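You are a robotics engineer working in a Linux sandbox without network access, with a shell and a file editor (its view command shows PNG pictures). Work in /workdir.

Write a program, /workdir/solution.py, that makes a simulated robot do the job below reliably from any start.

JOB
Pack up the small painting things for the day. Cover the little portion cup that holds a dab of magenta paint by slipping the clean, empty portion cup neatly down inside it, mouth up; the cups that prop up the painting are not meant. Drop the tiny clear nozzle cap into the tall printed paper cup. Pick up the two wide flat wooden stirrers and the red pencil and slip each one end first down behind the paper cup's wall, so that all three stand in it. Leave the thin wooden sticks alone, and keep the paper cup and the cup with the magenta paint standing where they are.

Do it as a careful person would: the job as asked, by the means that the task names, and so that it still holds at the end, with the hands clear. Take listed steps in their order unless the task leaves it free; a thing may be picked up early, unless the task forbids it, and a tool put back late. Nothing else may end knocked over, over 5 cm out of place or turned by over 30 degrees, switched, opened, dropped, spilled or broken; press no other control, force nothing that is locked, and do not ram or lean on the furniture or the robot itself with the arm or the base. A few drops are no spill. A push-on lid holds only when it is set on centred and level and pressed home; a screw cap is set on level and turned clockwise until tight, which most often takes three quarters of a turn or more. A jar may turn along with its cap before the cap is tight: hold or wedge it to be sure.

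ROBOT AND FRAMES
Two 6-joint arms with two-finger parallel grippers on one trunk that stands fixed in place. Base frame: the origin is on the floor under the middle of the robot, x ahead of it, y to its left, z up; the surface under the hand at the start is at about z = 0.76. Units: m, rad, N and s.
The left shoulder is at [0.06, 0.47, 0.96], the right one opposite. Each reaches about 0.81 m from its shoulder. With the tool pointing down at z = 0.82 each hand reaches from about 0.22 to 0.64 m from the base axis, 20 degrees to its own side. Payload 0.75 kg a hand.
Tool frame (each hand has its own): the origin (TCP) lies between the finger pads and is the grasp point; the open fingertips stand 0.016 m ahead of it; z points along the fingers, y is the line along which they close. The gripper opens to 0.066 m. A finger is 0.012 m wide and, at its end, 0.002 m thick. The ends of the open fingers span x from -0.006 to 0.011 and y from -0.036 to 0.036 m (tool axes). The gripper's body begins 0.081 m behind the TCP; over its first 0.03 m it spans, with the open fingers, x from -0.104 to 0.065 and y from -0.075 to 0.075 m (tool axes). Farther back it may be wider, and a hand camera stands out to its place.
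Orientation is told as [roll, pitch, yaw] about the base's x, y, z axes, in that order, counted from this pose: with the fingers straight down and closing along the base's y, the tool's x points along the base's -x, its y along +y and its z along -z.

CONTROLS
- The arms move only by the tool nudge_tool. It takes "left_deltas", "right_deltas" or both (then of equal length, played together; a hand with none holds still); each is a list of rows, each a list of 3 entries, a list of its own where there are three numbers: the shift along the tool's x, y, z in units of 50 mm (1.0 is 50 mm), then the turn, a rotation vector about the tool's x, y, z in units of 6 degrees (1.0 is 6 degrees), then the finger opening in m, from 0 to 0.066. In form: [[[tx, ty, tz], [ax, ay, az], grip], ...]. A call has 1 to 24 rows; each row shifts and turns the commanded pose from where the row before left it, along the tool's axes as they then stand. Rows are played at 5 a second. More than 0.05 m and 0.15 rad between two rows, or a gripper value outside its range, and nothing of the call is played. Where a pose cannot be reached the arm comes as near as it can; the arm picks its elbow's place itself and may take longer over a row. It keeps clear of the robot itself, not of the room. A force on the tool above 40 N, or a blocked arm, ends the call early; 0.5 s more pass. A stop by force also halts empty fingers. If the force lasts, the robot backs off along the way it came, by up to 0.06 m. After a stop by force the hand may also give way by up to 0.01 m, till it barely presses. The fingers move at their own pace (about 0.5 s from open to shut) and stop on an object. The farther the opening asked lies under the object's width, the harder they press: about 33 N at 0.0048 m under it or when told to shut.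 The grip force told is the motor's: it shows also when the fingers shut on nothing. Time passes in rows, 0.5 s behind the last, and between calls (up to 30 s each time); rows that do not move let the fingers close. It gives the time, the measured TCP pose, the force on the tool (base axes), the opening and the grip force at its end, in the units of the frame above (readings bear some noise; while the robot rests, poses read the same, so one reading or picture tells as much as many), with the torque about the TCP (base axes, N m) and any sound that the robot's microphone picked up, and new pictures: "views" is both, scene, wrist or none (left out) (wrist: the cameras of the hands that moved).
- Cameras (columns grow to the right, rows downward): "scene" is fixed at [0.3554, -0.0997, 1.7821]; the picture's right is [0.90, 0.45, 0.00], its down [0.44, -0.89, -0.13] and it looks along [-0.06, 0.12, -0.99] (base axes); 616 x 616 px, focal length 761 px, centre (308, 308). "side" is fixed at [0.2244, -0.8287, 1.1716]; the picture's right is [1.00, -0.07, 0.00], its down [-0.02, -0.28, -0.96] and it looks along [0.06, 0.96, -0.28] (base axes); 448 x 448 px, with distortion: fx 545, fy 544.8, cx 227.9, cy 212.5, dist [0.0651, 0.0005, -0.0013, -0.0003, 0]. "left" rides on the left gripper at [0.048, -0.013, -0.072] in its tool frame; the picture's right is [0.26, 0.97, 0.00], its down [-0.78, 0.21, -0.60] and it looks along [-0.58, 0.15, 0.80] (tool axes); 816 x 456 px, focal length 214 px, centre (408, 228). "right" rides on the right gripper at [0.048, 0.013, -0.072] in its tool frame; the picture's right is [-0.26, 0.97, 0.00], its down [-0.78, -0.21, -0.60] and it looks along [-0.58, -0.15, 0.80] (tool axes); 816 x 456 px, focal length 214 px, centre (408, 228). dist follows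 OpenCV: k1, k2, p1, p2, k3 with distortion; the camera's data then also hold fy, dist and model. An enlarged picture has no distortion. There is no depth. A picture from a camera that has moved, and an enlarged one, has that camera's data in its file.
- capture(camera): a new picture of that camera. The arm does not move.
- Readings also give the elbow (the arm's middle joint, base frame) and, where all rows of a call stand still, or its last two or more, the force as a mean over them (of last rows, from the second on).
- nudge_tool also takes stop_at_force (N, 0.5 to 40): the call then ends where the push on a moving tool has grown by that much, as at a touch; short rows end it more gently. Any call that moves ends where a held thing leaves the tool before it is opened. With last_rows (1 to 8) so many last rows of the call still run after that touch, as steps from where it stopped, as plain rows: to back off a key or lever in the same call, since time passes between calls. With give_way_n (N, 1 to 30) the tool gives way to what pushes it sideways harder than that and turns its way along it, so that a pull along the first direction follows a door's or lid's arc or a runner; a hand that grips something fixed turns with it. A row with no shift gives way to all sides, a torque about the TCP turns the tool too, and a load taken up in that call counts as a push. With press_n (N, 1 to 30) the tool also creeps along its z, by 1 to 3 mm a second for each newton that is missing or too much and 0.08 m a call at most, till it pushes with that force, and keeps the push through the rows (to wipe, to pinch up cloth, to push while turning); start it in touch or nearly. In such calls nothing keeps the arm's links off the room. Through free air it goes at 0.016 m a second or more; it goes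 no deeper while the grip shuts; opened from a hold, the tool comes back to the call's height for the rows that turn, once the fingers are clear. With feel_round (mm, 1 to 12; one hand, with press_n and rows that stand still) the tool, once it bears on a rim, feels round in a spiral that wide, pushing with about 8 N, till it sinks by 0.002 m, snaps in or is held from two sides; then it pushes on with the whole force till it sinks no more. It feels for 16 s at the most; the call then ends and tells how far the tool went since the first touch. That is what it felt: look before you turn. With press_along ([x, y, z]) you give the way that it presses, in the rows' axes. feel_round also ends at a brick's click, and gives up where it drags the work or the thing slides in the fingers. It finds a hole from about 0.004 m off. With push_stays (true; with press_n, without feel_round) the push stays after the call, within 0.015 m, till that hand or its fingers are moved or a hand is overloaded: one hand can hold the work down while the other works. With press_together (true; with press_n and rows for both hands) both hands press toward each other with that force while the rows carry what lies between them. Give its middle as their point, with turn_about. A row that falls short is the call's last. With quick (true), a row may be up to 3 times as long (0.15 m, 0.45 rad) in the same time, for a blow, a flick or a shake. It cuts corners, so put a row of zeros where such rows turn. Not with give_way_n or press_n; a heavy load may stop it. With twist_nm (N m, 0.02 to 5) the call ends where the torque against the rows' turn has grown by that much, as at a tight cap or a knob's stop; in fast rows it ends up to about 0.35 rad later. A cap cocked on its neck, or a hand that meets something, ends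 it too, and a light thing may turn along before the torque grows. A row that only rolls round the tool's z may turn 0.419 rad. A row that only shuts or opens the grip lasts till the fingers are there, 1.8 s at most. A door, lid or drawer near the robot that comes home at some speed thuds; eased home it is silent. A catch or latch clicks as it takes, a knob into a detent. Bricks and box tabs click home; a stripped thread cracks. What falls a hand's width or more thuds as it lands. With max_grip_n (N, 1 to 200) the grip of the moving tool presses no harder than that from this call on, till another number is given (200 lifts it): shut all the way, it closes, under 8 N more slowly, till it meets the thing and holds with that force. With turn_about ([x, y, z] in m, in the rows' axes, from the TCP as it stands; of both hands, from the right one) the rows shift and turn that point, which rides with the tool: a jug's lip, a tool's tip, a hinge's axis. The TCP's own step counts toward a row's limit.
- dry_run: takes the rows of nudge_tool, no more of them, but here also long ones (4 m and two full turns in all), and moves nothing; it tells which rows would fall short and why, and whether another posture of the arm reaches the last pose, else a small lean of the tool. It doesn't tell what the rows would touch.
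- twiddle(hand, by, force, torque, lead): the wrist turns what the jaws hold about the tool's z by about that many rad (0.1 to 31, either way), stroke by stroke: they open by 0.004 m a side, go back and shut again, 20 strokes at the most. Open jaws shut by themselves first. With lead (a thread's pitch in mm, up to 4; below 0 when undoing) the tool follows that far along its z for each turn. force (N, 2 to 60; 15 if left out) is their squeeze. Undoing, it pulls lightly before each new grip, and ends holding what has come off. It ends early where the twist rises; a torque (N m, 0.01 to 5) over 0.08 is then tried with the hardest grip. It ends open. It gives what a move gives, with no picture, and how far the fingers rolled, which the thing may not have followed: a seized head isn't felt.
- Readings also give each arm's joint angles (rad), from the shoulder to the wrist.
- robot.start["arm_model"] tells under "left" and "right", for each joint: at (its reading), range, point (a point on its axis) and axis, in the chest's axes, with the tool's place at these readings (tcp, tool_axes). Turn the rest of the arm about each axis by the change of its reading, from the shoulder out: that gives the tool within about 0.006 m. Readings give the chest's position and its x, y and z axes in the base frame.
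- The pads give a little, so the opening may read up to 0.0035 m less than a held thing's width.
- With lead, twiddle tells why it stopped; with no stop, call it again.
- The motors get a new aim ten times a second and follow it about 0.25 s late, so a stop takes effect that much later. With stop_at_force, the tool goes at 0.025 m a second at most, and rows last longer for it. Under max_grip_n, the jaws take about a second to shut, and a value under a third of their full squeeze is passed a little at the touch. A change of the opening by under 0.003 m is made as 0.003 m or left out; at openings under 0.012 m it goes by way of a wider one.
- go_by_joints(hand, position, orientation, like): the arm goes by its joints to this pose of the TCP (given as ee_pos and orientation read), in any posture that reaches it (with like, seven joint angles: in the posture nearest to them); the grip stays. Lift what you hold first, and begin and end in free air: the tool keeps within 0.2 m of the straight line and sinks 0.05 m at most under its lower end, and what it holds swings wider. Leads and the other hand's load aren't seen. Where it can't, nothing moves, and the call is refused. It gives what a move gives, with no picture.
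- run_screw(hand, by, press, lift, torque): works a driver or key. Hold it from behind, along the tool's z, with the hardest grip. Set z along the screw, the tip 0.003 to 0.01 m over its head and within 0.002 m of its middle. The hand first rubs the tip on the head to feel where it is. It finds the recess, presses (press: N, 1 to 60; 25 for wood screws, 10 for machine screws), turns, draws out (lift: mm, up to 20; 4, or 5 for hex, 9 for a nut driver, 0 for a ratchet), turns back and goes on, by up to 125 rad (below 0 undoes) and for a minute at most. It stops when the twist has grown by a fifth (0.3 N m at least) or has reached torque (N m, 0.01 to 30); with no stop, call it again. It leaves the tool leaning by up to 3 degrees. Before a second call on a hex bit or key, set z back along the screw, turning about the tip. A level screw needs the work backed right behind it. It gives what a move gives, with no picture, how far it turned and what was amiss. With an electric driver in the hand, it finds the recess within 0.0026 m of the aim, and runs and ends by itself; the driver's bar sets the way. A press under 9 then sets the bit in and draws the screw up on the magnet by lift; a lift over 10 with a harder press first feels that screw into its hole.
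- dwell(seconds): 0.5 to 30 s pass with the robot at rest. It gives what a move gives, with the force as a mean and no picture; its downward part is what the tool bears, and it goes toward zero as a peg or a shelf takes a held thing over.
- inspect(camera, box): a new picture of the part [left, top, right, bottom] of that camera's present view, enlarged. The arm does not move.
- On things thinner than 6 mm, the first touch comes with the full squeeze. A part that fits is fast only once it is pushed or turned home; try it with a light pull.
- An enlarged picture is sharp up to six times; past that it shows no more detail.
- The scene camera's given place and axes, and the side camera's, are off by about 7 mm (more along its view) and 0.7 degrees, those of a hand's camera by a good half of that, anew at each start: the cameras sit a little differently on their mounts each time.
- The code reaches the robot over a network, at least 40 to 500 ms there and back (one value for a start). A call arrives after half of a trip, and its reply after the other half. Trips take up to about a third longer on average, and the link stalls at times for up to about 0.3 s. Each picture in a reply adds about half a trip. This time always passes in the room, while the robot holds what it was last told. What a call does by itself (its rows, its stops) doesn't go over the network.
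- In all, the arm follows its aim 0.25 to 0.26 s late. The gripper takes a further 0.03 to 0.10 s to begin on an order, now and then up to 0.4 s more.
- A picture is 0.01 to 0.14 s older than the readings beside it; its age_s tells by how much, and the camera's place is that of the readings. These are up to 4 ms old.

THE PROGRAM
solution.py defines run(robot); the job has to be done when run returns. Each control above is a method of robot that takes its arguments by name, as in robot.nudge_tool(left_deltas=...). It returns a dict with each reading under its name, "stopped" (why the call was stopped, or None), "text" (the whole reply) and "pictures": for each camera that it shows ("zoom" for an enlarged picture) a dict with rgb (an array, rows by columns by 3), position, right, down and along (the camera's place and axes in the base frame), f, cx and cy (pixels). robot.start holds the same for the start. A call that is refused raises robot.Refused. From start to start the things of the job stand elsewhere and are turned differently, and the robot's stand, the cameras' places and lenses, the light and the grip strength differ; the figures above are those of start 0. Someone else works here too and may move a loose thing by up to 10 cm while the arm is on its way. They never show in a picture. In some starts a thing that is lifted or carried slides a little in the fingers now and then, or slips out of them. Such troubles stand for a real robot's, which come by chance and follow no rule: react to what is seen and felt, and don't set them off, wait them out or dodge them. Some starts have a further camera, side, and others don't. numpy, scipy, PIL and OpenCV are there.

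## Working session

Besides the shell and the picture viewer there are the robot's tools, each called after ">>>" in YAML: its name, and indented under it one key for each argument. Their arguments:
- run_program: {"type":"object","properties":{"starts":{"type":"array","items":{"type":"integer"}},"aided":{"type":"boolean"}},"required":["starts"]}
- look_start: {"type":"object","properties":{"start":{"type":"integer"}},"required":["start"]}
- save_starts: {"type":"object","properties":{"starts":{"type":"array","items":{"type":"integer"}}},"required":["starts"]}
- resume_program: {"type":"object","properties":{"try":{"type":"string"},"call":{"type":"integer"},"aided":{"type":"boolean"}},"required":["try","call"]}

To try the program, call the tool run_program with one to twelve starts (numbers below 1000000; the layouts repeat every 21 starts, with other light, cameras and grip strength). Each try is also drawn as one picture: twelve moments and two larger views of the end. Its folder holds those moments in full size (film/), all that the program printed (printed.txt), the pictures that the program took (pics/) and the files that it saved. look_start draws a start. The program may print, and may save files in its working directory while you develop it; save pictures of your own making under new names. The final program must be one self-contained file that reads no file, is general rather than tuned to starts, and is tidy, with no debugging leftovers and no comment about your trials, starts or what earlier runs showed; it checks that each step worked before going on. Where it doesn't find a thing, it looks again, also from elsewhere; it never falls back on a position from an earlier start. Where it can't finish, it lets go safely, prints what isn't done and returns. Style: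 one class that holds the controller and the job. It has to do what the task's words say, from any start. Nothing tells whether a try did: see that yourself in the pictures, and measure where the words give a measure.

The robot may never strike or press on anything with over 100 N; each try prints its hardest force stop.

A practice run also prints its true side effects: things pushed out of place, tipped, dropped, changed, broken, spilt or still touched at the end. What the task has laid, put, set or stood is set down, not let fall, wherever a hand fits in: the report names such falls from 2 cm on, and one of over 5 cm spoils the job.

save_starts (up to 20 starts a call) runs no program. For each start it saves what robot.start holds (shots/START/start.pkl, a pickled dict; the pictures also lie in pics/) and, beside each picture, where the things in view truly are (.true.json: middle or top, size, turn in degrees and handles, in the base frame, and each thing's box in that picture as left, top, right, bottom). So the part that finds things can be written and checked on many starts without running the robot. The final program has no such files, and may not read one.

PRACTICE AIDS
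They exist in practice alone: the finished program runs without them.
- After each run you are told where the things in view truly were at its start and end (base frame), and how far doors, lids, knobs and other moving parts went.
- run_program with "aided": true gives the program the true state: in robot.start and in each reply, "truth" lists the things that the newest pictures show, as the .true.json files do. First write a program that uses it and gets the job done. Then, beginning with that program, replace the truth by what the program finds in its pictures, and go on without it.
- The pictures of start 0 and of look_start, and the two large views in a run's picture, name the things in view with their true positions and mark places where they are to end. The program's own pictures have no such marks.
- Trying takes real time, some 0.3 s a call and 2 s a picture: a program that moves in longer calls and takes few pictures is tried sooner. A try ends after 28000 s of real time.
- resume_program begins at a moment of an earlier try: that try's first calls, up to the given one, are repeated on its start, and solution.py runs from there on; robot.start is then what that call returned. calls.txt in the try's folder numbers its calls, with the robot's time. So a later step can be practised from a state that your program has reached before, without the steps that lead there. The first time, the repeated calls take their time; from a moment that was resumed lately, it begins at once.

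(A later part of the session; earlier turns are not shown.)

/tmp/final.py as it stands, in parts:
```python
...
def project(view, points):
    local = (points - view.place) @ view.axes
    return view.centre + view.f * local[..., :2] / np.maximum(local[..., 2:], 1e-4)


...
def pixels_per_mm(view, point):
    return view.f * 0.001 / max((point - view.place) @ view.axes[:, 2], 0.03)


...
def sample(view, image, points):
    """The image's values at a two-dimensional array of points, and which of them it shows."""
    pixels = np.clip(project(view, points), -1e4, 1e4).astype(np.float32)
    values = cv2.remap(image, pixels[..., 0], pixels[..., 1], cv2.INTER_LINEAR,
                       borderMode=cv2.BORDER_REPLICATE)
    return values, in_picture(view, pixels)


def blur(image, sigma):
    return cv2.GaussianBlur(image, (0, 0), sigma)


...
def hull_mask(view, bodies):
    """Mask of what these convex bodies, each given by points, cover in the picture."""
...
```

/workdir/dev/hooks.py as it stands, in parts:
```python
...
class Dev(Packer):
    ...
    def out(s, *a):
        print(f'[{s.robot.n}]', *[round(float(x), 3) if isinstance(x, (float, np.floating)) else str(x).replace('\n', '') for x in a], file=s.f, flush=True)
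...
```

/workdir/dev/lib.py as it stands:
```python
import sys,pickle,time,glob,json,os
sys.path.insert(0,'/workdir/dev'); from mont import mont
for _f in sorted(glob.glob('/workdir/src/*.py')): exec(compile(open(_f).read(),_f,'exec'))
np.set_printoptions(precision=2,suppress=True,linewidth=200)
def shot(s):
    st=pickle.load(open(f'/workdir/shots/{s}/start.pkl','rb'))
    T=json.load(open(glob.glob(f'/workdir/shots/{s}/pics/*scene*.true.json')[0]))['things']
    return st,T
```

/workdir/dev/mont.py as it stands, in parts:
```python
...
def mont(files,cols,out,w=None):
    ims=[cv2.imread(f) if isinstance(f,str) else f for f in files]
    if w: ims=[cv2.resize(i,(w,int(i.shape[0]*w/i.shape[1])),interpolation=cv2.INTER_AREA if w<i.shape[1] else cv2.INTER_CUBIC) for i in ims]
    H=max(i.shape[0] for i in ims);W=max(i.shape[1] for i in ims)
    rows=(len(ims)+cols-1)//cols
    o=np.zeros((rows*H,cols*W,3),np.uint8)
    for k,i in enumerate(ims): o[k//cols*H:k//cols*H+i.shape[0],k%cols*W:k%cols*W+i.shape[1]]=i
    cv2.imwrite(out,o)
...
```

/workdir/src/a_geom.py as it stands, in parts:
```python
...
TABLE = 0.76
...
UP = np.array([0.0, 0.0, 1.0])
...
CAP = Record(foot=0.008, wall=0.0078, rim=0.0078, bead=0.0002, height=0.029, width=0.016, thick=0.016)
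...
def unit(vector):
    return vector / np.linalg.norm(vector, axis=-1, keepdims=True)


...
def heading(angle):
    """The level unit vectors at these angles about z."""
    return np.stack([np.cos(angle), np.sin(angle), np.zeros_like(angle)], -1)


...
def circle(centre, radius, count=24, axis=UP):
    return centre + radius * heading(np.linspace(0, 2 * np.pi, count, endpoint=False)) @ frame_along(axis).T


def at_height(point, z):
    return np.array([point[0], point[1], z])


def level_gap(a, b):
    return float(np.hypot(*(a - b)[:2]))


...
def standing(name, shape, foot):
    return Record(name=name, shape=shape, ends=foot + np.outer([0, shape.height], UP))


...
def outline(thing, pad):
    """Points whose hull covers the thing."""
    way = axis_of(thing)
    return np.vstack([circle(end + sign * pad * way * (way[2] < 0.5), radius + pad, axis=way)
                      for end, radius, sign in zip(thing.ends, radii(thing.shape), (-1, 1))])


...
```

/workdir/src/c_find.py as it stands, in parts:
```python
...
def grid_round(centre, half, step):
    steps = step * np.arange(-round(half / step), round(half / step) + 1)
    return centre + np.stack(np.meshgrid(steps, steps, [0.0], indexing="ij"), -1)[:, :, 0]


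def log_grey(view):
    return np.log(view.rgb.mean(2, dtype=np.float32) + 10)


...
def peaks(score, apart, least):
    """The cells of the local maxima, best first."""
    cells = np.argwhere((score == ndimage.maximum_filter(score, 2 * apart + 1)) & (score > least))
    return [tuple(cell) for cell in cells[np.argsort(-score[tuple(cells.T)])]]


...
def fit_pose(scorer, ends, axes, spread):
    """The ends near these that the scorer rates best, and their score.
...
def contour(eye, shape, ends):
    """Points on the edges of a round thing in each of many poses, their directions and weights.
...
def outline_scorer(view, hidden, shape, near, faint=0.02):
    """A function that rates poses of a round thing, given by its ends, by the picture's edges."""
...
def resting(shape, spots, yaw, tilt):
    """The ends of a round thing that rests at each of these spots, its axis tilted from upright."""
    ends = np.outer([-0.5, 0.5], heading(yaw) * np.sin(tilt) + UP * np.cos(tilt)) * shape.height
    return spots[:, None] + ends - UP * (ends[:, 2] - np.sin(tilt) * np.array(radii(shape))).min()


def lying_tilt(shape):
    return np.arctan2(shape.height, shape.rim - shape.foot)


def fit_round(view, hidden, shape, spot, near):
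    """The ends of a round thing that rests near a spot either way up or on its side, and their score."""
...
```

```bash
cd /workdir; grep -v -e settle -e learn -e " cam " runs/027_start51/out.txt | awk '{n=substr($1,2)+0; if (n<=410) print}' | sed -e 's/  */ /g' | cut -c1-190 | grep -v "\] aim"; cat dev/zooms.py dev/surv.py; ls -d runs/*_start9 runs/*_start30
```

```text
[8] specks nozzle cap [0.24 0.09 0.07 0.17 0.13]
[8] survey 29 er cup[421 -47] an cup[385 56] paint[291 41] tirrer[400 185] tirrer[340 135] pencil[ 396 -181] | packed 9.7
[48] specks nozzle cap [0.23 0.09 0.17 0.11 0.07]
[48] survey 26 er cup[419 -58] an cup[382 44] paint[289 27] tirrer[338 121] tirrer[397 171] pencil[ 394 -194] | packed 10.5
[48] plan -0.018 left [-0.06 -0.16 -0.98] [-0.06 -0.16 -0.98]
[52] find_again clean cup 0.99 [[0.53 0.94 0. ] [0.53 0.94 0. ]]
[54] find_again clean cup 0.986 [[ 0.79 -0.56 0. ] [ 0.79 -0.56 0. ]]
[56] taken left [383.22 44.56 796.21] w 38.6 F [-11.6 13. 2.3] 3.3
[61] find_again cup with the paint 0.911 [[ 0.59 -0.17 0. ] [ 0.59 -0.17 0. ]]
[75] lower left [290.61 27.13 821.3 ] w 38.6 F [ 0.6 -3.7 5.4] 3.2
[79] find_again clean cup 0.581 [[ 0.13 0.07 -0.22] [ 0.49 -0.52 -0.22]]
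[89] specks nozzle cap [0.21 0.08 0.19 0.12 0.1 ]
[89] survey 27 er cup[419 -58] tirrer[338 122] tirrer[398 171] pencil[ 395 -194] | packed cup int 9.6
[92] inside 0.163 [[17.55 5.81 11.08] [-0.03 28.87 10.83]]
[100] specks nozzle cap [0.24 0.13 0.09 0.38]
[102] plan -0.543 right [-0. 0.09 -1. ] [ 0.03 0.17 -0.98]
[107] find_again nozzle cap 0.172 [[-0.59 5.66 -0.05] [-4.43 5.34 -0.04]]
[107] MISHAP the nozzle cap is not where it was
[115] inside 0.156 [[ 4.83 -27.22 10.99] [ 0.69 1.49 10.8 ]]
[120] specks nozzle cap [0.22 0.1 0.16 0.11 0.15]
[120] survey 28 er cup[419 -58] tirrer[338 122] tirrer[398 172] pencil[ 395 -194] | packed cup int 12.8
[123] inside 0.2 [[ 6.74 -19.12 10.97] [ 24.84 3.54 10.82]]
[132] specks nozzle cap [0.24 0.13 0.1 0.24 0.37]
[139] specks nozzle cap [0.2 0.15 0.29 0.15 0.2 ]
[142] plan -0.829 right [ 0.56 0.14 -0.82] [ 0.26 0.22 -0.94]
[146] find_again nozzle cap 0.118 [[-0.94 -4.34 0.04] [-0.36 -7.29 0.05]]
[146] MISHAP the nozzle cap is not where it was
[153] inside 0.117 [[ 12.75 -19.65 3. ] [ 12.76 -19.63 32. ]]
[158] specks nozzle cap [0.22 0.09 0.17 0.1 0.13]
[158] survey 23 er cup[419 -58] tirrer[398 172] tirrer[338 122] pencil[ 395 -194] | packed cup int 12.5
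[161] inside 0.204 [[ 15.5 -20.28 11.03] [-12.62 -13.23 10.82]]
[170] specks nozzle cap [0.28 0.13 0.19 0.09 0.37]
[177] specks nozzle cap [0.2 0.23 0.28 0.09 0.19]
[180] plan -1.586 left [-0.17 -0.03 -0.98] [ 0.38 -0.32 -0.87]
[183] find_again nozzle cap 0.118 [[ 5.88 4.45 -0.03] [ 6.17 2.79 -0.02]]
[183] MISHAP the nozzle cap is not where it was
[189] inside 0.123 [[ 10.97 -30.35 11.13] [ -3.33 -5.12 10.81]]
[194] specks nozzle cap [0.21 0.08 0.16 0.1 0.16]
[194] survey 29 er cup[419 -58] tirrer[338 121] tirrer[398 171] pencil[ 395 -194] | packed cup int 12.7
[197] inside 0.156 [[15.63 4.3 11.05] [ 4.05 30.88 10.83]]
[205] specks nozzle cap [0.23 0.16 0.26 0.39]
[212] specks nozzle cap [0.17 0.28 0.25 0.3 0.19]
[219] specks nozzle cap [0.11 0.17 0.09 0.18 0.34]
[222] specks nozzle cap [0.45]
[229] specks nozzle cap [0.16 0.11 0.08 0.07 0.27]
[231] plan -5.246 left [ 0.47 0.33 -0.82] [ 0.25 -0.43 -0.87]
[231] MISHAP no hand can get at the nozzle cap
[233] inside 0.152 [[ 5.62 -27.37 11.08] [ 0.98 1.26 10.81]]
[238] specks nozzle cap [0.22 0.09 0.17 0.1 0.17]
[238] survey 26 er cup[419 -58] tirrer[338 121] tirrer[398 171] pencil[ 395 -194] | packed cup int 12.5
[241] inside 0.154 [[-15.19 -4.28 3.06] [-15.3 -4.29 32.06]]
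[248] specks nozzle cap [0.28 0.12 0.36]
[255] specks nozzle cap [0.16 0.21 0.26 0.19 0.24]
[261] specks nozzle cap [0.12 0.21 0.16 0.37]
[265] specks nozzle cap [0.14 0.4 ]
[272] specks nozzle cap [0.17 0.1 0.26 0.16 0.09]
[274] plan -5.197 left [ 0.47 0.33 -0.82] [ 0.25 -0.43 -0.87]
[274] MISHAP no hand can get at the nozzle cap
[276] inside 0.119 [[ 6.63 -27.96 11. ] [ 24.8 -5.36 10.81]]
[281] specks nozzle cap [0.21 0.09 0.17 0.1 0.05]
[281] survey 27 er cup[419 -58] tirrer[398 171] tirrer[338 121] pencil[ 395 -194] | packed cup int 12.3
[284] inside 0.189 [[15.11 -7.07 10.98] [18.97 21.67 10.78]]
[292] specks nozzle cap [0.28 0.2 0.14 0.37]
[299] specks nozzle cap [0.18 0.2 0.25 0.28 0.14]
[305] specks nozzle cap [0.1 0.17 0.19 0.38]
[308] specks nozzle cap [0.44]
[315] specks nozzle cap [0.17 0.11 0.06 0.16 0.08]
[320] inside 0.19 [[-13.23 -9.78 3.01] [-13.17 -9.79 32.01]]
[325] specks nozzle cap [0.15 0.37]
[332] specks nozzle cap [0.15 0.14 0.12 0.26 0.43]
[339] specks nozzle cap [0.21 0.19 0.12 0.26 0.17]
[346] specks nozzle cap [0.19 0.25 0.21 0.15 0.24]
[353] specks nozzle cap [0.17 0.18 0.17 0.1 0.12]
[355] MISHAP no nozzle cap is to be seen
[357] inside 0.144 [[ 6.86 -32.39 11.01] [ -0.5 -4.34 10.8 ]]
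[362] specks nozzle cap [0.21 0.07 0.18 0.08 0.17]
[362] survey 27 er cup[419 -58] tirrer[338 121] tirrer[398 171] pencil[ 395 -194] | packed cup int 12.3
[362] plan -0.164 left 1 1 0.209
[366] find_again wide stirrer 0.811 [[-0.4 0.96 0. ] [-0.4 0.26 0. ]]
[368] find_again wide stirrer 0.68 [[ 0.4 -0.8 0. ] [ 0.4 -0.8 0. ]]
[376] touch0 [ 0.52 0.33 -0.62]
[377] touch [ 0.62 0.23 -0.72]
[379] taken left [400.6 121.09 775.8 ] w 17.3 F [-2.5 3.1 7.5] 15.6
[382] lifted left [399.78 120.72 857.27] w 17.3 F [-0.7 1.2 -9.3] 15.9
[383] way -0.12 [ 0.94 -0.06 -0.33]
[386] over left [ 421.69 -27.23 1022.22] w 17.3 F [0.8 1.2 3.6] 16.0
[389] held 0.748 0.64 [[ 0.89 -0.95 -4.2 ] [-2.49 -1.25 8.88]]
[392] in left [415.67 -26.16 905.19] w 17.3 F [-0.8 0.1 4.5] 15.4
[401] inside 0.208 [[11.55 -4.93 11.01] [ 9.41 23.99 10.77]]
[409] specks nozzle cap [0.22 0.07 0.16 0.15 0.1 ]
[409] survey 27 er cup[418 -58] tirrer[398 172] pencil[ 395 -194] | packed cup int rer 13.2
[409] plan -0.168 left 1 1 0.209
import sys,pickle,cv2,numpy as np
sys.path.insert(0,'/workdir/dev'); from mont import mont
# zooms.py cols width run:n,n ...   (pictures of those calls)
ims=[]
for a in sys.argv[3:]:
    run,ns=a.split(':'); ns=list(map(int,ns.split(',')))
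    for kind,n,name,kw,r in pickle.load(open(f'/workdir/runs/{run}/log.pkl','rb')):
        if kind=='call' and n in ns:
            for p in r.get('pictures',{}).values():
                im=p['rgb'][...,::-1].copy(); h,w=im.shape[:2]; im=cv2.resize(im[:,(w-h)//2:(w+h)//2],(456,456)); cv2.putText(im,f'{run[9:]}:{n}',(5,30),0,1,(0,255,0),2); ims.append(im)
mont(ims,int(sys.argv[1]),'/workdir/dev/v.png',int(sys.argv[2]) or None)
exec(open('/workdir/dev/lib.py').read())
# surv.py cols width run:n,n  -> overhead picture of the survey that ended at/after call n, things drawn
ims=[]
for a in sys.argv[3:]:
    run,ns=a.split(':'); S=[e for e in pickle.load(open(f'/workdir/runs/{run}/log.pkl','rb')) if e[0]=='survey']
    for n in map(int,ns.split(',')):
        e=next((e for e in S if e[1]>=n),S[-1]); v=Record(**e[3])
        g=np.stack(np.meshgrid(np.arange(0.66,0.16,-0.0008),np.arange(0.28,-0.30,-0.0008),[TABLE],indexing='ij'),-1)[:,:,0]
        im=sample(v,v.rgb,g)[0][...,::-1].copy()
        for name,ends in e[4]['things']:
            p=cast(v,project(v,ends),TABLE); px=np.round(np.c_[(0.28-p[:,1]),(0.66-p[:,0])]/0.0008).astype(int)
            cv2.line(im,tuple(px[0].tolist()),tuple(px[1].tolist()),(255,0,0),1); cv2.circle(im,tuple(px[1].tolist()),3,(255,0,0),1)
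        cv2.putText(im,f'{run[9:]}:{e[1]}',(5,30),0,1,(0,255,0),2); ims.append(im)
mont(ims,int(sys.argv[1]),'/workdir/dev/v.png',int(sys.argv[2]) or None)
runs/012_start9
runs/013_start9
runs/018_start30
runs/019_start9
runs/020_start9
runs/021_start9
runs/022_start9
```

```bash
cd /workdir; python3 dev/zooms.py 5 1500 027_start51:44,45,46,47,48,97,98,99,100,107,132,139,146,183,222
```

```text
(no output)
```

View /workdir/runs/027_start51/film.png

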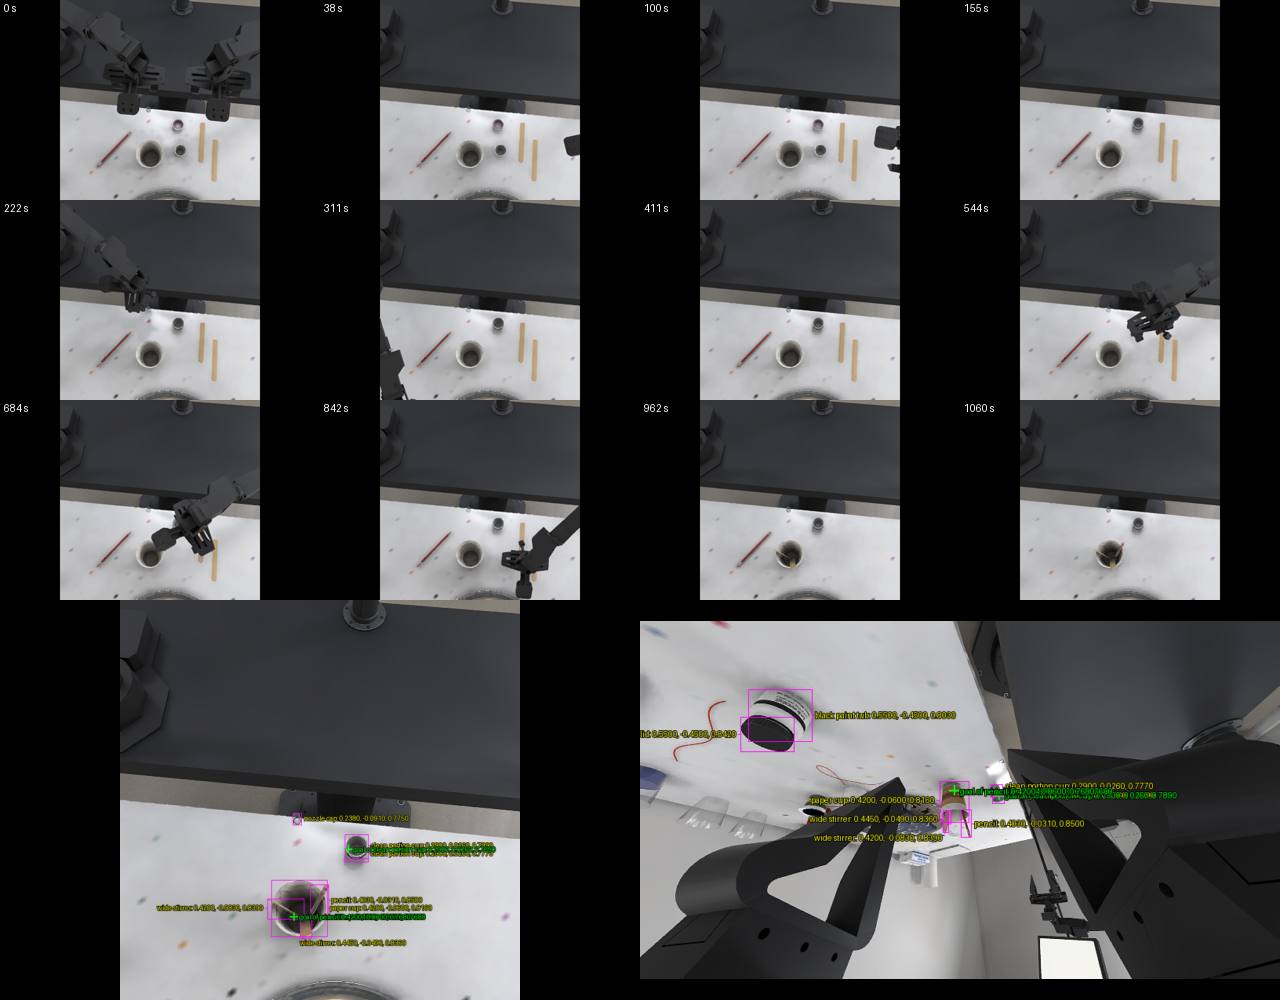

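View /workdir/dev/v.png

```text
read_image /workdir/dev/v.png failed: ret.returncode=1, ret.stderr=b'convert: the picture is 7500x4500 pixels; each side may be at most 4096\n'
```

```bash
cd /workdir; python3 dev/zooms.py 5 300 027_start51:44,45,46,47,48,97,98,99,100,107,132,139,146,183,222; python3 -c "
from PIL import Image; print(Image.open('dev/v.png').size)"
```

```text
(1500, 900)
```

View /workdir/dev/v.png

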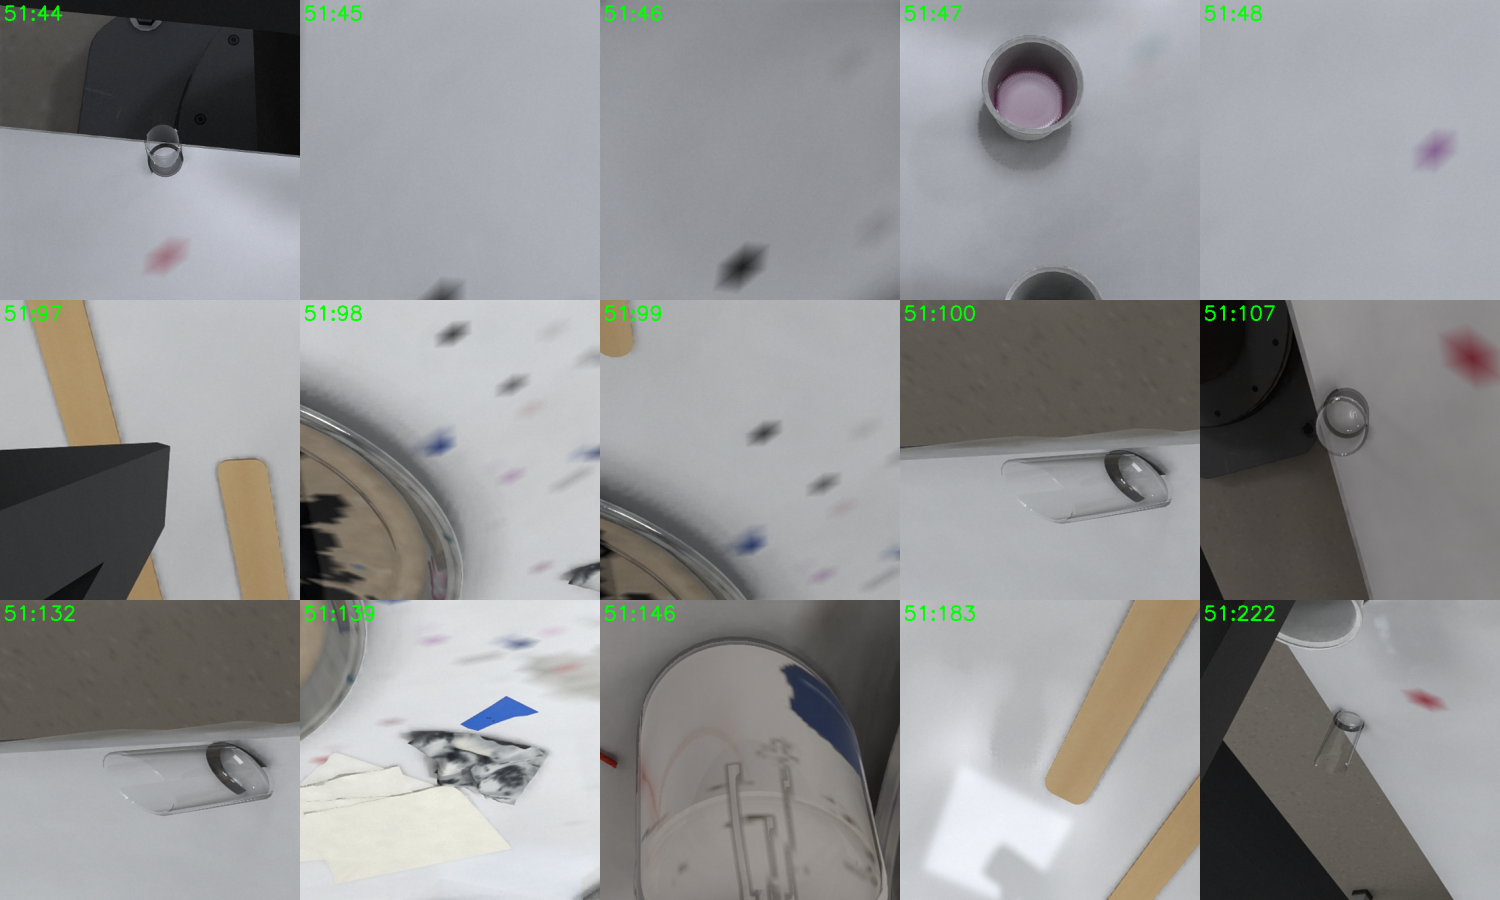

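```bash
cd /workdir; for d in runs/01[5-8]_* runs/02[67]_*; do [ -f $d/out.txt ] && echo -n "$(basename $d | sed 's/_start/:/') $(grep 'specks nozzle' $d/out.txt | head -3 | sed -e 's/.*cap //' | tr '\n' ' ') $(grep 'find_again nozzle' $d/out.txt | head -2| awk '{print $5}' | tr '\n' ' ') ;  "; done | fold -w 4000 | sed 's/0\././g'; echo; ls runs/018_start30
```

```text
015:18 [.43] [.41] [.41]  .401 .425  ;  015:19 [.46] [.41] [.41]  .448 .429  ;  015:20 [.37] [.42] [.4]  .487 .472  ;  016:0 [.52] [.51] [.52]  .487 .493  ;  016:2 [.37] [.39] [.4]  .449 .433  ;  016:3 [.41] [.44] [.45]  .431 .395  ;  016:4 [.43] [.35 .14 .19 .13 .15] [.37]  .401 .371  ;  017:21 [.49] [.46] [.47]  .487 .479  ;  017:22 [.49] [.43] [.42]  .419 .369  ;  017:23 [.5] [.47] [.47]  .452 .425  ;  017:24 [.47] [.5] [.5]  .38 .392  ;  017:25 [.51] [.38] [.39]  .437 .376  ;  017:26 [.45] [.45] [.41]  .419 .413  ;  017:27 [.11 .39] [.15 .14 .41] [.1  .13 .4 ]  .481 .481  ;  017:28 [.42] [.46] [.46]  .454 .454  ;  018:21 [.49] [.46] [.46]  .468 .013  ;  018:22 [.49] [.42] [.43]  .441 .4  ;  018:29 [.43] [.48] [.46]  .448 .441  ;  018:30 [.53] [.48] [.49]  .339 .286  ;  018:31 [.48] [.45] [.44]  .456 .405  ;  018:32 [.45] [.48] [.48]  .482 .023  ;  018:33 [.44] [.42] [.4]  .401 .429  ;  018:34 [.41] [.42] [.42]  .445 .423  ;  018:35 [.5] [.51] [.51]  .421 .426  ;  018:36 [.49] [.47] [.48]  .419 .411  ;  018:37 [.29 .49] [.21 .47] [.22 .45]  .513 .469  ;  018:38 [.46] [.42] [.42]  .449 .449  ;  026:39 [.41] [.42] [.41]  .452 .425  ;  026:40 [.27 .47] [.26 .48] [.27 .49]  .445 .462  ;  026:41 [.44] [.43] [.42]  .451 .426  ;  026:42 [.16 .44] [.14 .42] [.14 .42]  .516 .505  ;  026:43 [.42] [.44] [.44]  .474 .504  ;  026:44 [.48] [.46] [.47]  .423 .413  ;  026:45 [.41] [.41] [.43]  .454 .417  ;  026:46 [.43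] [.45] [.44]  .375 .406  ;  026:47 [.43] [.37] [.38]  .473 .487  ;  026:48 [.46] [.49] [.49]  .389 .331  ;  026:49 [.47] [.43] [.43]  .441 .448  ;  026:50 [.48] [.47] [.47]  .446 .481  ;  027:51 [.24 .09 .07 .17 .13] [.23 .09 .17 .11 .07] [.21 .08 .19 .12 .1 ]  .172 .118  ;  027:52 [.5] [.49] [.49]  .437 .38  ;  027:53 [.49] [.5] [.49]  .443 .407  ;  027:54 [.43] [.41] [.41]  .445 .384  ;  027:55 [.41] [.43] [.44]  .463 .417  ;  027:56 [.44] [.37] [.38]  .407 .421  ;  027:57 [.49] [.42] [.45]  .387 .374  ;  027:58 [.42] [.43] [.44]  .449 .453  ;  027:59 [.47] [.47] [.48]  .441 .468  ;  027:60 [.4] [.42] [.41]  .455 .529  ;  027:61 [.45] [.13 .45] [.45]  .428 .481  ;  027:62 [.5] [.46] [.47]  .435 .475  ;  
calls.txt
film
film.png
log.pkl
out.txt
pics
printed.txt
solution.py
```

```bash
cd /workdir; cat > dev/t38.py <<'EOF'
exec(open('/workdir/dev/lib.py').read())
L=pickle.load(open('/workdir/runs/027_start51/log.pkl','rb'))
Z={e[1]:e for e in L if e[0]=='zoom'}
ims=[]
for n in (44,100,107,222):
    e=Z[n]; v=Record(**e[3]); spot=at_height(e[4]['points'].mean(0),TABLE)
    hid=hull_mask(v,[])
    ends,sc=fit_round(v,hid,CAP,spot,0.012)
    scorer=outline_scorer(v,hid,CAP,spot)
    st=fit_pose(scorer,standing('',CAP,np.array([0.237,-0.089,TABLE])).ends,np.eye(3),[0.003,0.003,0.0003,0.01,0.01,0])
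    print(n,spot*1000,np.round(ends*1000,1).tolist(),round(sc,2),'| standing',np.round(st[0]*1000,1).tolist(),round(st[1],2), 'px/mm',pixels_per_mm(v,spot))
    k=3; c=project(v,st[0].mean(0)); h=int(28*pixels_per_mm(v,spot)); 
    M=np.array([[240/h,0,240-c[0]*240/h],[0,240/h,240-c[1]*240/h]]); im=cv2.warpAffine(v.rgb[...,::-1],M,(480,480),flags=cv2.INTER_CUBIC); im0=im.copy()
    for E,col in((ends,(0,0,255)),(st[0],(0,255,0))):
        p,w,wt=contour(v.place,CAP,E[None])
        for q,a in zip(project(v,p[0]),wt[0]):
            if a>0: cv2.circle(im,tuple(np.round(M@np.r_[q,1]).astype(int).tolist()),1,col,-1)
    ims+= [im0,im]
mont(ims[::2]+ims[1::2],4,'/workdir/dev/v.png',380)
EOF
python3 dev/t38.py
```

```text
44 [237. -95. 760.] [[237.2, -89.2, 760.0], [237.1, -89.2, 789.0]] 0.23 | standing [[237.1, -89.1, 760.0], [237.1, -89.2, 789.0]] 0.23 px/mm 4.750068292587129
100 [232. -94. 760.] [[239.2, -117.2, 768.0], [238.7, -88.2, 767.8]] 0.38 | standing [[238.2, -92.8, 760.0], [238.4, -92.8, 789.0]] 0.3 px/mm 5.070229343166267
107 [ 238.94 -102.72  760.  ] [[237.5, -89.3, 759.9], [237.7, -89.2, 788.9]] 0.38 | standing [[237.4, -89.3, 759.9], [237.6, -89.2, 788.9]] 0.37 px/mm 4.485041880394279
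222 [ 238. -102.  760.] [[234.3, -93.6, 760.0], [234.3, -93.5, 789.0]] 0.45 | standing [[234.5, -93.3, 760.1], [234.5, -93.3, 789.1]] 0.45 px/mm 2.940896557250209
```

View /workdir/dev/v.png

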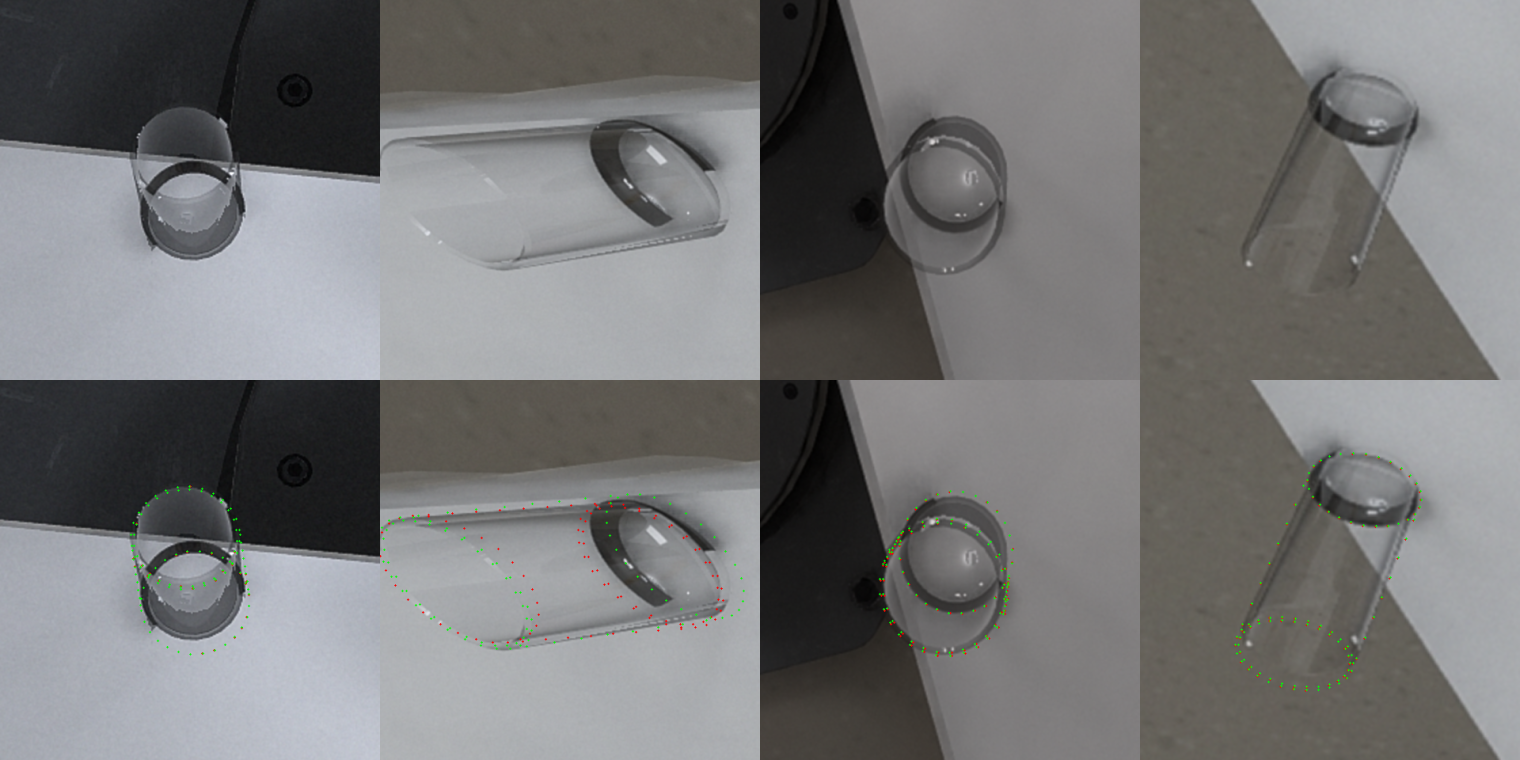

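```bash
cd /workdir; cat > dev/mkcap.py <<'EOF'
exec(open('/workdir/dev/lib.py').read())
import re
os.makedirs('/workdir/dev/capdata',exist_ok=True)
for d in sorted(glob.glob('/workdir/runs/01[5-8]_*')+glob.glob('/workdir/runs/02[67]_*')):
    name=os.path.basename(d); out=f'/workdir/dev/capdata/{name}.pkl'
    if os.path.exists(out) or not os.path.exists(d+'/log.pkl'): continue
    s=int(name.split('start')[1])%21
    T=[t for k in (s,s+21) if os.path.exists(f'/workdir/shots/{k}') for f in glob.glob(f'/workdir/shots/{k}/pics/*.true.json') for t in json.load(open(f))['things'] if 'nozzle' in t['name']]
    true=np.array(T[0]['middle']) if T else None
    Z={e[1]:e for e in pickle.load(open(d+'/log.pkl','rb')) if e[0]=='zoom'}; D=[]; seen=0
    for l in open(d+'/out.txt'):
        m=re.match(r'\[(\d+)\] (specks nozzle cap|find_again nozzle cap|inside) (.*)',l)
        if not m: continue
        n=int(m[1]); kind=m[2].split()[0]
        if kind=='specks':
            seen+=1
            if seen in(1,3) and name!='027_start51': continue
            sc=[float(x) for x in m[3].strip('[] ').split()]; ns=range(n-len(sc)+1,n+1)
        else: sc=[float(m[3].split()[0])]; ns=[n]
        for k,c in zip(ns,sc):
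            if k not in Z: continue
            e=Z[k]; v=dict(e[3]); spot=at_height(e[4]['points'].mean(0),TABLE)
            D.append(dict(run=name,n=k,kind=kind,cam=e[2],view=v,spot=spot,old=c,true=true,line=m[3]))
    pickle.dump(D,open(out,'wb')); print(name,len(D),end='; ',flush=True)
EOF
python3 -c "
import json,glob
print(json.load(open(glob.glob('/workdir/shots/9/pics/*scene*.true.json')[0]))['things'][2])"; time python3 dev/mkcap.py | tail -c 300; du -sh dev/capdata
```

```text
{'name': 'nozzle cap', 'centre': [0.238, -0.091, 0.775], 'size': [0.016, 0.015, 0.029], 'yaw': 147.0, 'tilt': 0, 'foot_top_z': [0.76, 0.789], 'box': [244, 335, 259, 352]}
4.0K	dev/capdataTraceback (most recent call last):
  File "/workdir/dev/mkcap.py", line 9, in <module>
    true=np.array(T[0]['middle']) if T else None
                  ~~~~^^^^^^^^^^
KeyError: 'middle'

real	0m0.991s
user	0m0.820s
sys	0m0.108s
```

```bash
cd /workdir; sed -i "s/T\[0\]\['middle'\]/T[0]['centre']/" dev/mkcap.py; time python3 dev/mkcap.py | tail -c 300; du -sh dev/capdata
cat > dev/t39.py <<'EOF'
exec(open('/workdir/dev/lib.py').read())
D=[d for f in sorted(glob.glob('/workdir/dev/capdata/*.pkl')) for d in pickle.load(open(f,'rb')) if d['kind']!='inside' and d['true'] is not None]
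P=[d for d in D if level_gap(d['spot'],d['true'])<0.016 and d['old']>0.2]
print(len(D),len(P),Counter((d['kind'],d['cam']) for d in P))
hs=np.arange(-0.002,0.0321,0.0005); rs=np.arange(0.004,0.0101,0.0002); ang=np.linspace(0,2*np.pi,48,endpoint=False)
maps={}; ims=[]
for d in P:
    v=Record(**d['view']); hid=hull_mask(v,[]); sc=outline_scorer(v,hid,CAP,d['spot'])
    spots=grid_round(d['spot'],0.011,0.001).reshape(-1,3); poses=resting(CAP,spots,0.0,0.0)
    E,s=fit_pose(sc,poses[sc(poses,0).argmax()],np.eye(3),[0.0012,0.0012,0.0001,0.001,0.001,0]); d['ends']=E; d['s']=s
    scale=pixels_per_mm(v,d['spot']); grey=blur(log_grey(v),max(0.15*scale,0.7))
    slope=(cv2.Sobel(grey,-1,1,0)+1j*cv2.Sobel(grey,-1,0,1))/8*scale
    f=(slope/np.hypot(abs(slope),np.hypot(0.02,1.2*blur(abs(slope),1.5*scale))))**2; f=np.dstack([f.real,f.imag]).astype(np.float32)
    out=heading(ang); tan=heading(ang+np.pi/2)
    pts=(E[0]+hs[:,None,None,None]*UP+rs[None,:,None,None]*out).reshape(-1,48,3)
    val,_=sample(v,f,pts); way=(project(v,pts+0.0002*tan)-project(v,pts))@[1,1j]
    fit=-((val@[1,-1j])*(way/abs(way))**2).real
    eye=unit(v.place-E[0]); near=(out@unit(at_height(eye,0)))>0; obl=np.degrees(np.arccos(eye[2]))
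    for k,m in(('near',near),('far',~near)): maps.setdefault((k,int(obl>12)+int(obl>25)),[]).append(fit[:,m].mean(1).reshape(len(hs),len(rs)))
for k in sorted(maps):
    m=np.mean(maps[k],0); im=cv2.resize(cv2.applyColorMap(np.uint8(np.clip(m[::-1]/0.6,0,1)*255),cv2.COLORMAP_JET),None,fx=8,fy=8,interpolation=cv2.INTER_NEAREST)
    cv2.putText(im,f'{k} {len(maps[k])}',(3,270),0,0.6,(255,255,255),1); ims.append(im)
    print(k,[(round(hs[i]*1000,1),round(rs[j]*1000,1),round(float(m[i,j]),2)) for i,j in peaks(m,2,0.22)][:6])
cv2.imwrite('/workdir/dev/v.png',np.hstack(ims))
EOF
time python3 dev/t39.py
```

```text
start43 8; 026_start44 10; 026_start45 8; 026_start46 8; 026_start47 9; 026_start48 9; 026_start49 9; 026_start50 8; 027_start51 183; 027_start52 8; 027_start53 9; 027_start54 8; 027_start55 8; 027_start56 8; 027_start57 9; 027_start58 9; 027_start59 8; 027_start60 8; 027_start61 10; 027_start62 8; 789M	dev/capdata
482 200 Counter({('specks', 'scene'): 88, ('find_again', 'right'): 88, ('specks', 'left'): 12, ('find_again', 'left'): 10, ('specks', 'right'): 2})
('far', 0) [(np.float64(28.5), np.float64(7.6), 0.78), (np.float64(3.5), np.float64(7.2), 0.48), (np.float64(1.5), np.float64(7.6), 0.48), (np.float64(0.0), np.float64(6.4), 0.43)]
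('far', 1) [(np.float64(27.5), np.float64(7.8), 0.69), (np.float64(0.5), np.float64(7.8), 0.41), (np.float64(-2.0), np.float64(6.8), 0.3)]
('far', 2) [(np.float64(0.0), np.float64(8.0), 0.48), (np.float64(26.5), np.float64(8.0), 0.41), (np.float64(-2.0), np.float64(6.6), 0.3), (np.float64(-1.0), np.float64(5.4), 0.23)]
('near', 0) [(np.float64(1.0), np.float64(7.8), 0.67), (np.float64(27.0), np.float64(7.0), 0.54), (np.float64(31.0), np.float64(7.6), 0.49), (np.float64(22.5), np.float64(7.8), 0.49), (np.float64(15.5), np.float64(6.8), 0.47), (np.float64(27.5), np.float64(8.0), 0.42)]
('near', 1) [(np.float64(1.0), np.float64(7.8), 0.64), (np.float64(-0.5), np.float64(7.6), 0.63), (np.float64(27.0), np.float64(7.0), 0.42), (np.float64(14.5), np.float64(6.8), 0.39), (np.float64(30.0), np.float64(7.8), 0.38), (np.float64(27.5), np.float64(8.0), 0.37)]
('near', 2) [(np.float64(0.0), np.float64(7.8), 0.6), (np.float64(27.0), np.float64(7.0), 0.34), (np.float64(25.5), np.float64(6.6), 0.31), (np.float64(27.5), np.float64(8.0), 0.27), (np.float64(-2.0), np.float64(5.6), 0.26), (np.float64(13.5), np.float64(7.8), 0.25)]
real	0m11.581s
user	0m2.516s
sys	0m4.402s

real	2m22.982s
user	2m11.228s
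sys	0m10.866s
```

View /workdir/dev/v.png

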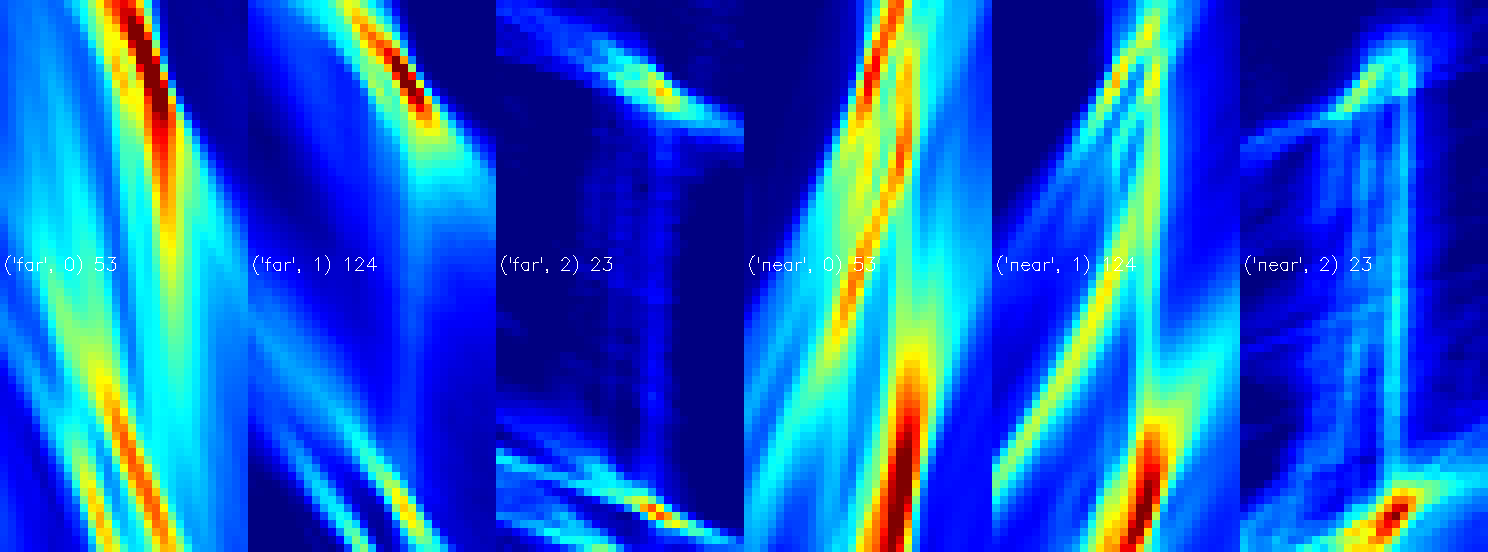

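```bash
cd /workdir; cat > dev/caplib.py <<'EOF'
exec(open('/workdir/dev/lib.py').read())
if not os.path.exists('/workdir/dev/capcrops.pkl'):
    D=[]
    for f in sorted(glob.glob('/workdir/dev/capdata/*.pkl')):
        for d in pickle.load(open(f,'rb')):
            if d['kind']=='inside' or d['true'] is None: continue
            v=Record(**d['view']); px=project(v,outline(standing('',CAP,d['spot']),0.03)); h,w=v.rgb.shape[:2]
            (a,b),(c,e)=np.clip(px.min(0),0,[w-20,h-20]).astype(int),np.clip(px.max(0),20,[w,h]).astype(int)
            d['view']=dict(d['view'],rgb=v.rgb[b:e,a:c].copy(),centre=v.centre-[a,b]); D.append(d)
    pickle.dump(D,open('/workdir/dev/capcrops.pkl','wb'))
D=pickle.load(open('/workdir/dev/capcrops.pkl','rb'))
POS=[d for d in D if level_gap(d['spot'],d['true'])<0.016 and d['old']>0.15]
NEG=[d for d in D if level_gap(d['spot'],d['true'])>0.035 and d['kind']=='specks' and (d['run']=='027_start51' or d['old']<0.36)]
EOF
cat > dev/t40.py <<'EOF'
exec(open('/workdir/dev/caplib.py').read())
from scipy.optimize import minimize
print(len(POS),len(NEG))
sel=POS[::2]+[d for d in POS if d['run']=='027_start51'][:8]
S=[]
for d in sel:
    v=Record(**d['view']); sc=outline_scorer(v,hull_mask(v,[]),CAP,d['spot'])
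    poses=resting(CAP,grid_round(d['spot'],0.011,0.0007).reshape(-1,3),0.0,0.0); S.append((sc,poses[sc(poses,1).argmax()][0]))
def scores(x):
    CAP.foot,CAP.wall,CAP.rim,CAP.bead,CAP.height=np.array(x)/1000
    out=[]
    for sc,foot in S:
        p=resting(CAP,grid_round(foot,0.0012,0.0003).reshape(-1,3),0.0,0.0); f=p[sc(p,2).argmax()][0]
        p=resting(CAP,grid_round(f,0.0002,0.0001).reshape(-1,3),0.0,0.0); out.append(sc(p,2).max())
    return np.array(out)
x=[8,7.8,7.8,0.2,29]; s=scores(x); print(x,s.mean(),np.sort(s)[:8])
r=minimize(lambda x:-np.log(scores(x)).mean(),[7.7,7.6,7.6,0.2,27.5],method='Nelder-Mead',options=dict(maxfev=150,initial_simplex=np.array([7.7,7.6,7.6,0.2,27.5])+np.vstack([np.zeros(5),np.diag([.2,.2,.2,.15,1])])))
s=scores(r.x); print(r.x,s.mean(),np.sort(s)[:8])
EOF
time python3 dev/t40.py
```

```text
204 246
[8, 7.8, 7.8, 0.2, 29] 0.3962483648067873 [0.17 0.18 0.21 0.21 0.21 0.21 0.21 0.22]
[ 7.67  8.04  7.91  0.01 26.79] 0.4950282398503291 [0.22 0.25 0.28 0.28 0.31 0.33 0.33 0.34]
real	1m22.942s
user	1m19.473s
sys	0m2.379s
```

```bash
cd /workdir; cat > dev/t41.py <<'EOF'
exec(open('/workdir/dev/caplib.py').read())
cv2.setNumThreads(1)
part=int(sys.argv[1]); CAP.foot,CAP.wall,CAP.rim,CAP.bead,CAP.height=0.0077,0.008,0.0079,0.0001,0.027
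R=[]
for lab,d in ([(1,d) for d in POS]+[(0,d) for d in NEG])[part::2]:
    v=Record(**d['view']); sc=outline_scorer(v,hull_mask(v,[]),CAP,d['spot']); near=0.012
    spots=grid_round(d['spot'],near,0.0012).reshape(-1,3); spots=spots[np.linalg.norm(spots-d['spot'],axis=1)<=near]; fits=[]
    for tilt,yaws in [(0.0,[0.0]),(lying_tilt(CAP),np.radians(np.arange(0,180,7.5)))]:
        poses=[resting(CAP,spots,y,tilt) for y in yaws]
        best=np.concatenate(poses)[np.concatenate([sc(p,0) for p in poses]).argmax()]
        fits.append(fit_pose(sc,best,np.eye(3),[0.0012,0.0012,0.0003,0.01,0.01,0.08])[1])
    R.append((lab,d['run'],d['n'],d['kind'],d['cam'],d['old'],*fits,d['spot']))
pickle.dump(R,open(f'/tmp/capR{part}.pkl','wb'))
EOF
export OMP_NUM_THREADS=1 OPENBLAS_NUM_THREADS=1; time (python3 dev/t41.py 0 & python3 dev/t41.py 1; wait)
cat > dev/t42.py <<'EOF'
import pickle,numpy as np
np.set_printoptions(precision=2,suppress=True,linewidth=200)
R=sum((pickle.load(open(f'/tmp/capR{p}.pkl','rb')) for p in (0,1)),[])
for cam in('scene','hand'):
  P=[r for r in R if r[0] and (r[4]=='scene')==(cam=='scene')]; N=[r for r in R if not r[0] and (r[4]=='scene')==(cam=='scene')]
  print(cam,len(P),len(N)); print(' pos standing',np.sort([r[6] for r in P])[:12],'mean',np.mean([r[6] for r in P]))
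  print(' pos standing-lying',np.sort([r[6]-r[7] for r in P])[:12])
  print(' neg standing',np.sort([r[6] for r in N])[-8:],'lying',np.sort([r[7] for r in N])[-12:])
  for r in sorted(P,key=lambda r:r[6]-r[7])[:5]+sorted(N,key=lambda r:-max(r[6:8]))[:8]: print('    ',*r[:6],np.array(r[6:8]),np.round(r[8][:2]*1000))
EOF
python3 dev/t42.py
```

```text
scene 88 140
 pos standing [0.32 0.33 0.35 0.35 0.35 0.36 0.36 0.37 0.37 0.37 0.38 0.39] mean 0.5213381721660414
 pos standing-lying [0.18 0.18 0.19 0.2  0.2  0.21 0.22 0.23 0.23 0.23 0.24 0.24]
 neg standing [0.18 0.18 0.18 0.18 0.18 0.19 0.19 0.41] lying [0.23 0.23 0.23 0.24 0.24 0.24 0.27 0.28 0.29 0.34 0.37 0.37]
     1 027_start51 448 specks scene 0.22 [0.32 0.14] [237. -95.]
     1 027_start51 190 specks scene 0.21 [0.33 0.14] [237. -95.]
     1 027_start51 405 specks scene 0.22 [0.36 0.17] [237. -95.]
     1 027_start51 116 specks scene 0.22 [0.35 0.15] [238. -95.]
     1 027_start51 234 specks scene 0.22 [0.35 0.15] [237. -95.]
     0 015_start19 106 specks scene 0.32 [0.41 0.18] [ 324. -191.]
     0 017_start22 144 specks scene 0.33 [0.09 0.37] [388. -57.]
     0 017_start22 178 specks scene 0.34 [0.11 0.37] [390. -42.]
     0 015_start18 112 specks scene 0.35 [0.17 0.34] [ 338. -221.]
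     0 026_start40 41 specks scene 0.26 [0.13 0.29] [728. 334.]
     0 018_start37 41 specks scene 0.21 [0.07 0.28] [763. 215.]
     0 016_start2 516 specks scene 0.23 [0.1  0.27] [ 676. -197.]
     0 016_start2 316 specks scene 0.21 [0.09 0.24] [ 675. -198.]
hand 116 106
 pos standing [0.19 0.24 0.25 0.33 0.35 0.36 0.37 0.37 0.38 0.38 0.38 0.38] mean 0.479672392003895
 pos standing-lying [0.05 0.07 0.09 0.11 0.11 0.12 0.12 0.13 0.13 0.15 0.15 0.15]
 neg standing [0.13 0.15 0.15 0.15 0.15 0.15 0.18 0.19] lying [0.27 0.27 0.27 0.27 0.29 0.29 0.29 0.3  0.31 0.33 0.33 0.33]
     1 027_start51 251 specks left 0.16 [0.19 0.14] [242. -87.]
     1 027_start51 308 specks left 0.44 [0.43 0.36] [241. -93.]
     1 027_start51 296 specks left 0.2 [0.24 0.15] [243. -88.]
     1 027_start51 132 specks left 0.37 [0.49 0.38] [233. -94.]
     1 027_start51 173 specks left 0.2 [0.25 0.14] [243. -87.]
     0 016_start2 365 specks left 0.32 [0.06 0.33] [ 334. -154.]
     0 016_start2 292 specks left 0.34 [0.07 0.33] [ 335. -154.]
     0 027_start51 298 specks left 0.28 [0.08 0.33] [324. 198.]
     0 027_start51 204 specks left 0.26 [0.05 0.31] [382. 342.]
     0 027_start51 289 specks left 0.28 [0.07 0.3 ] [316. 147.]
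     0 027_start51 174 specks left 0.23 [0.09 0.29] [361.   1.]
     0 027_start51 253 specks left 0.26 [0.09 0.29] [325. 197.]
     0 027_start51 175 specks left 0.28 [0.04 0.29] [324. 197.]
real	4m30.988s
user	8m10.232s
sys	0m37.945s
```

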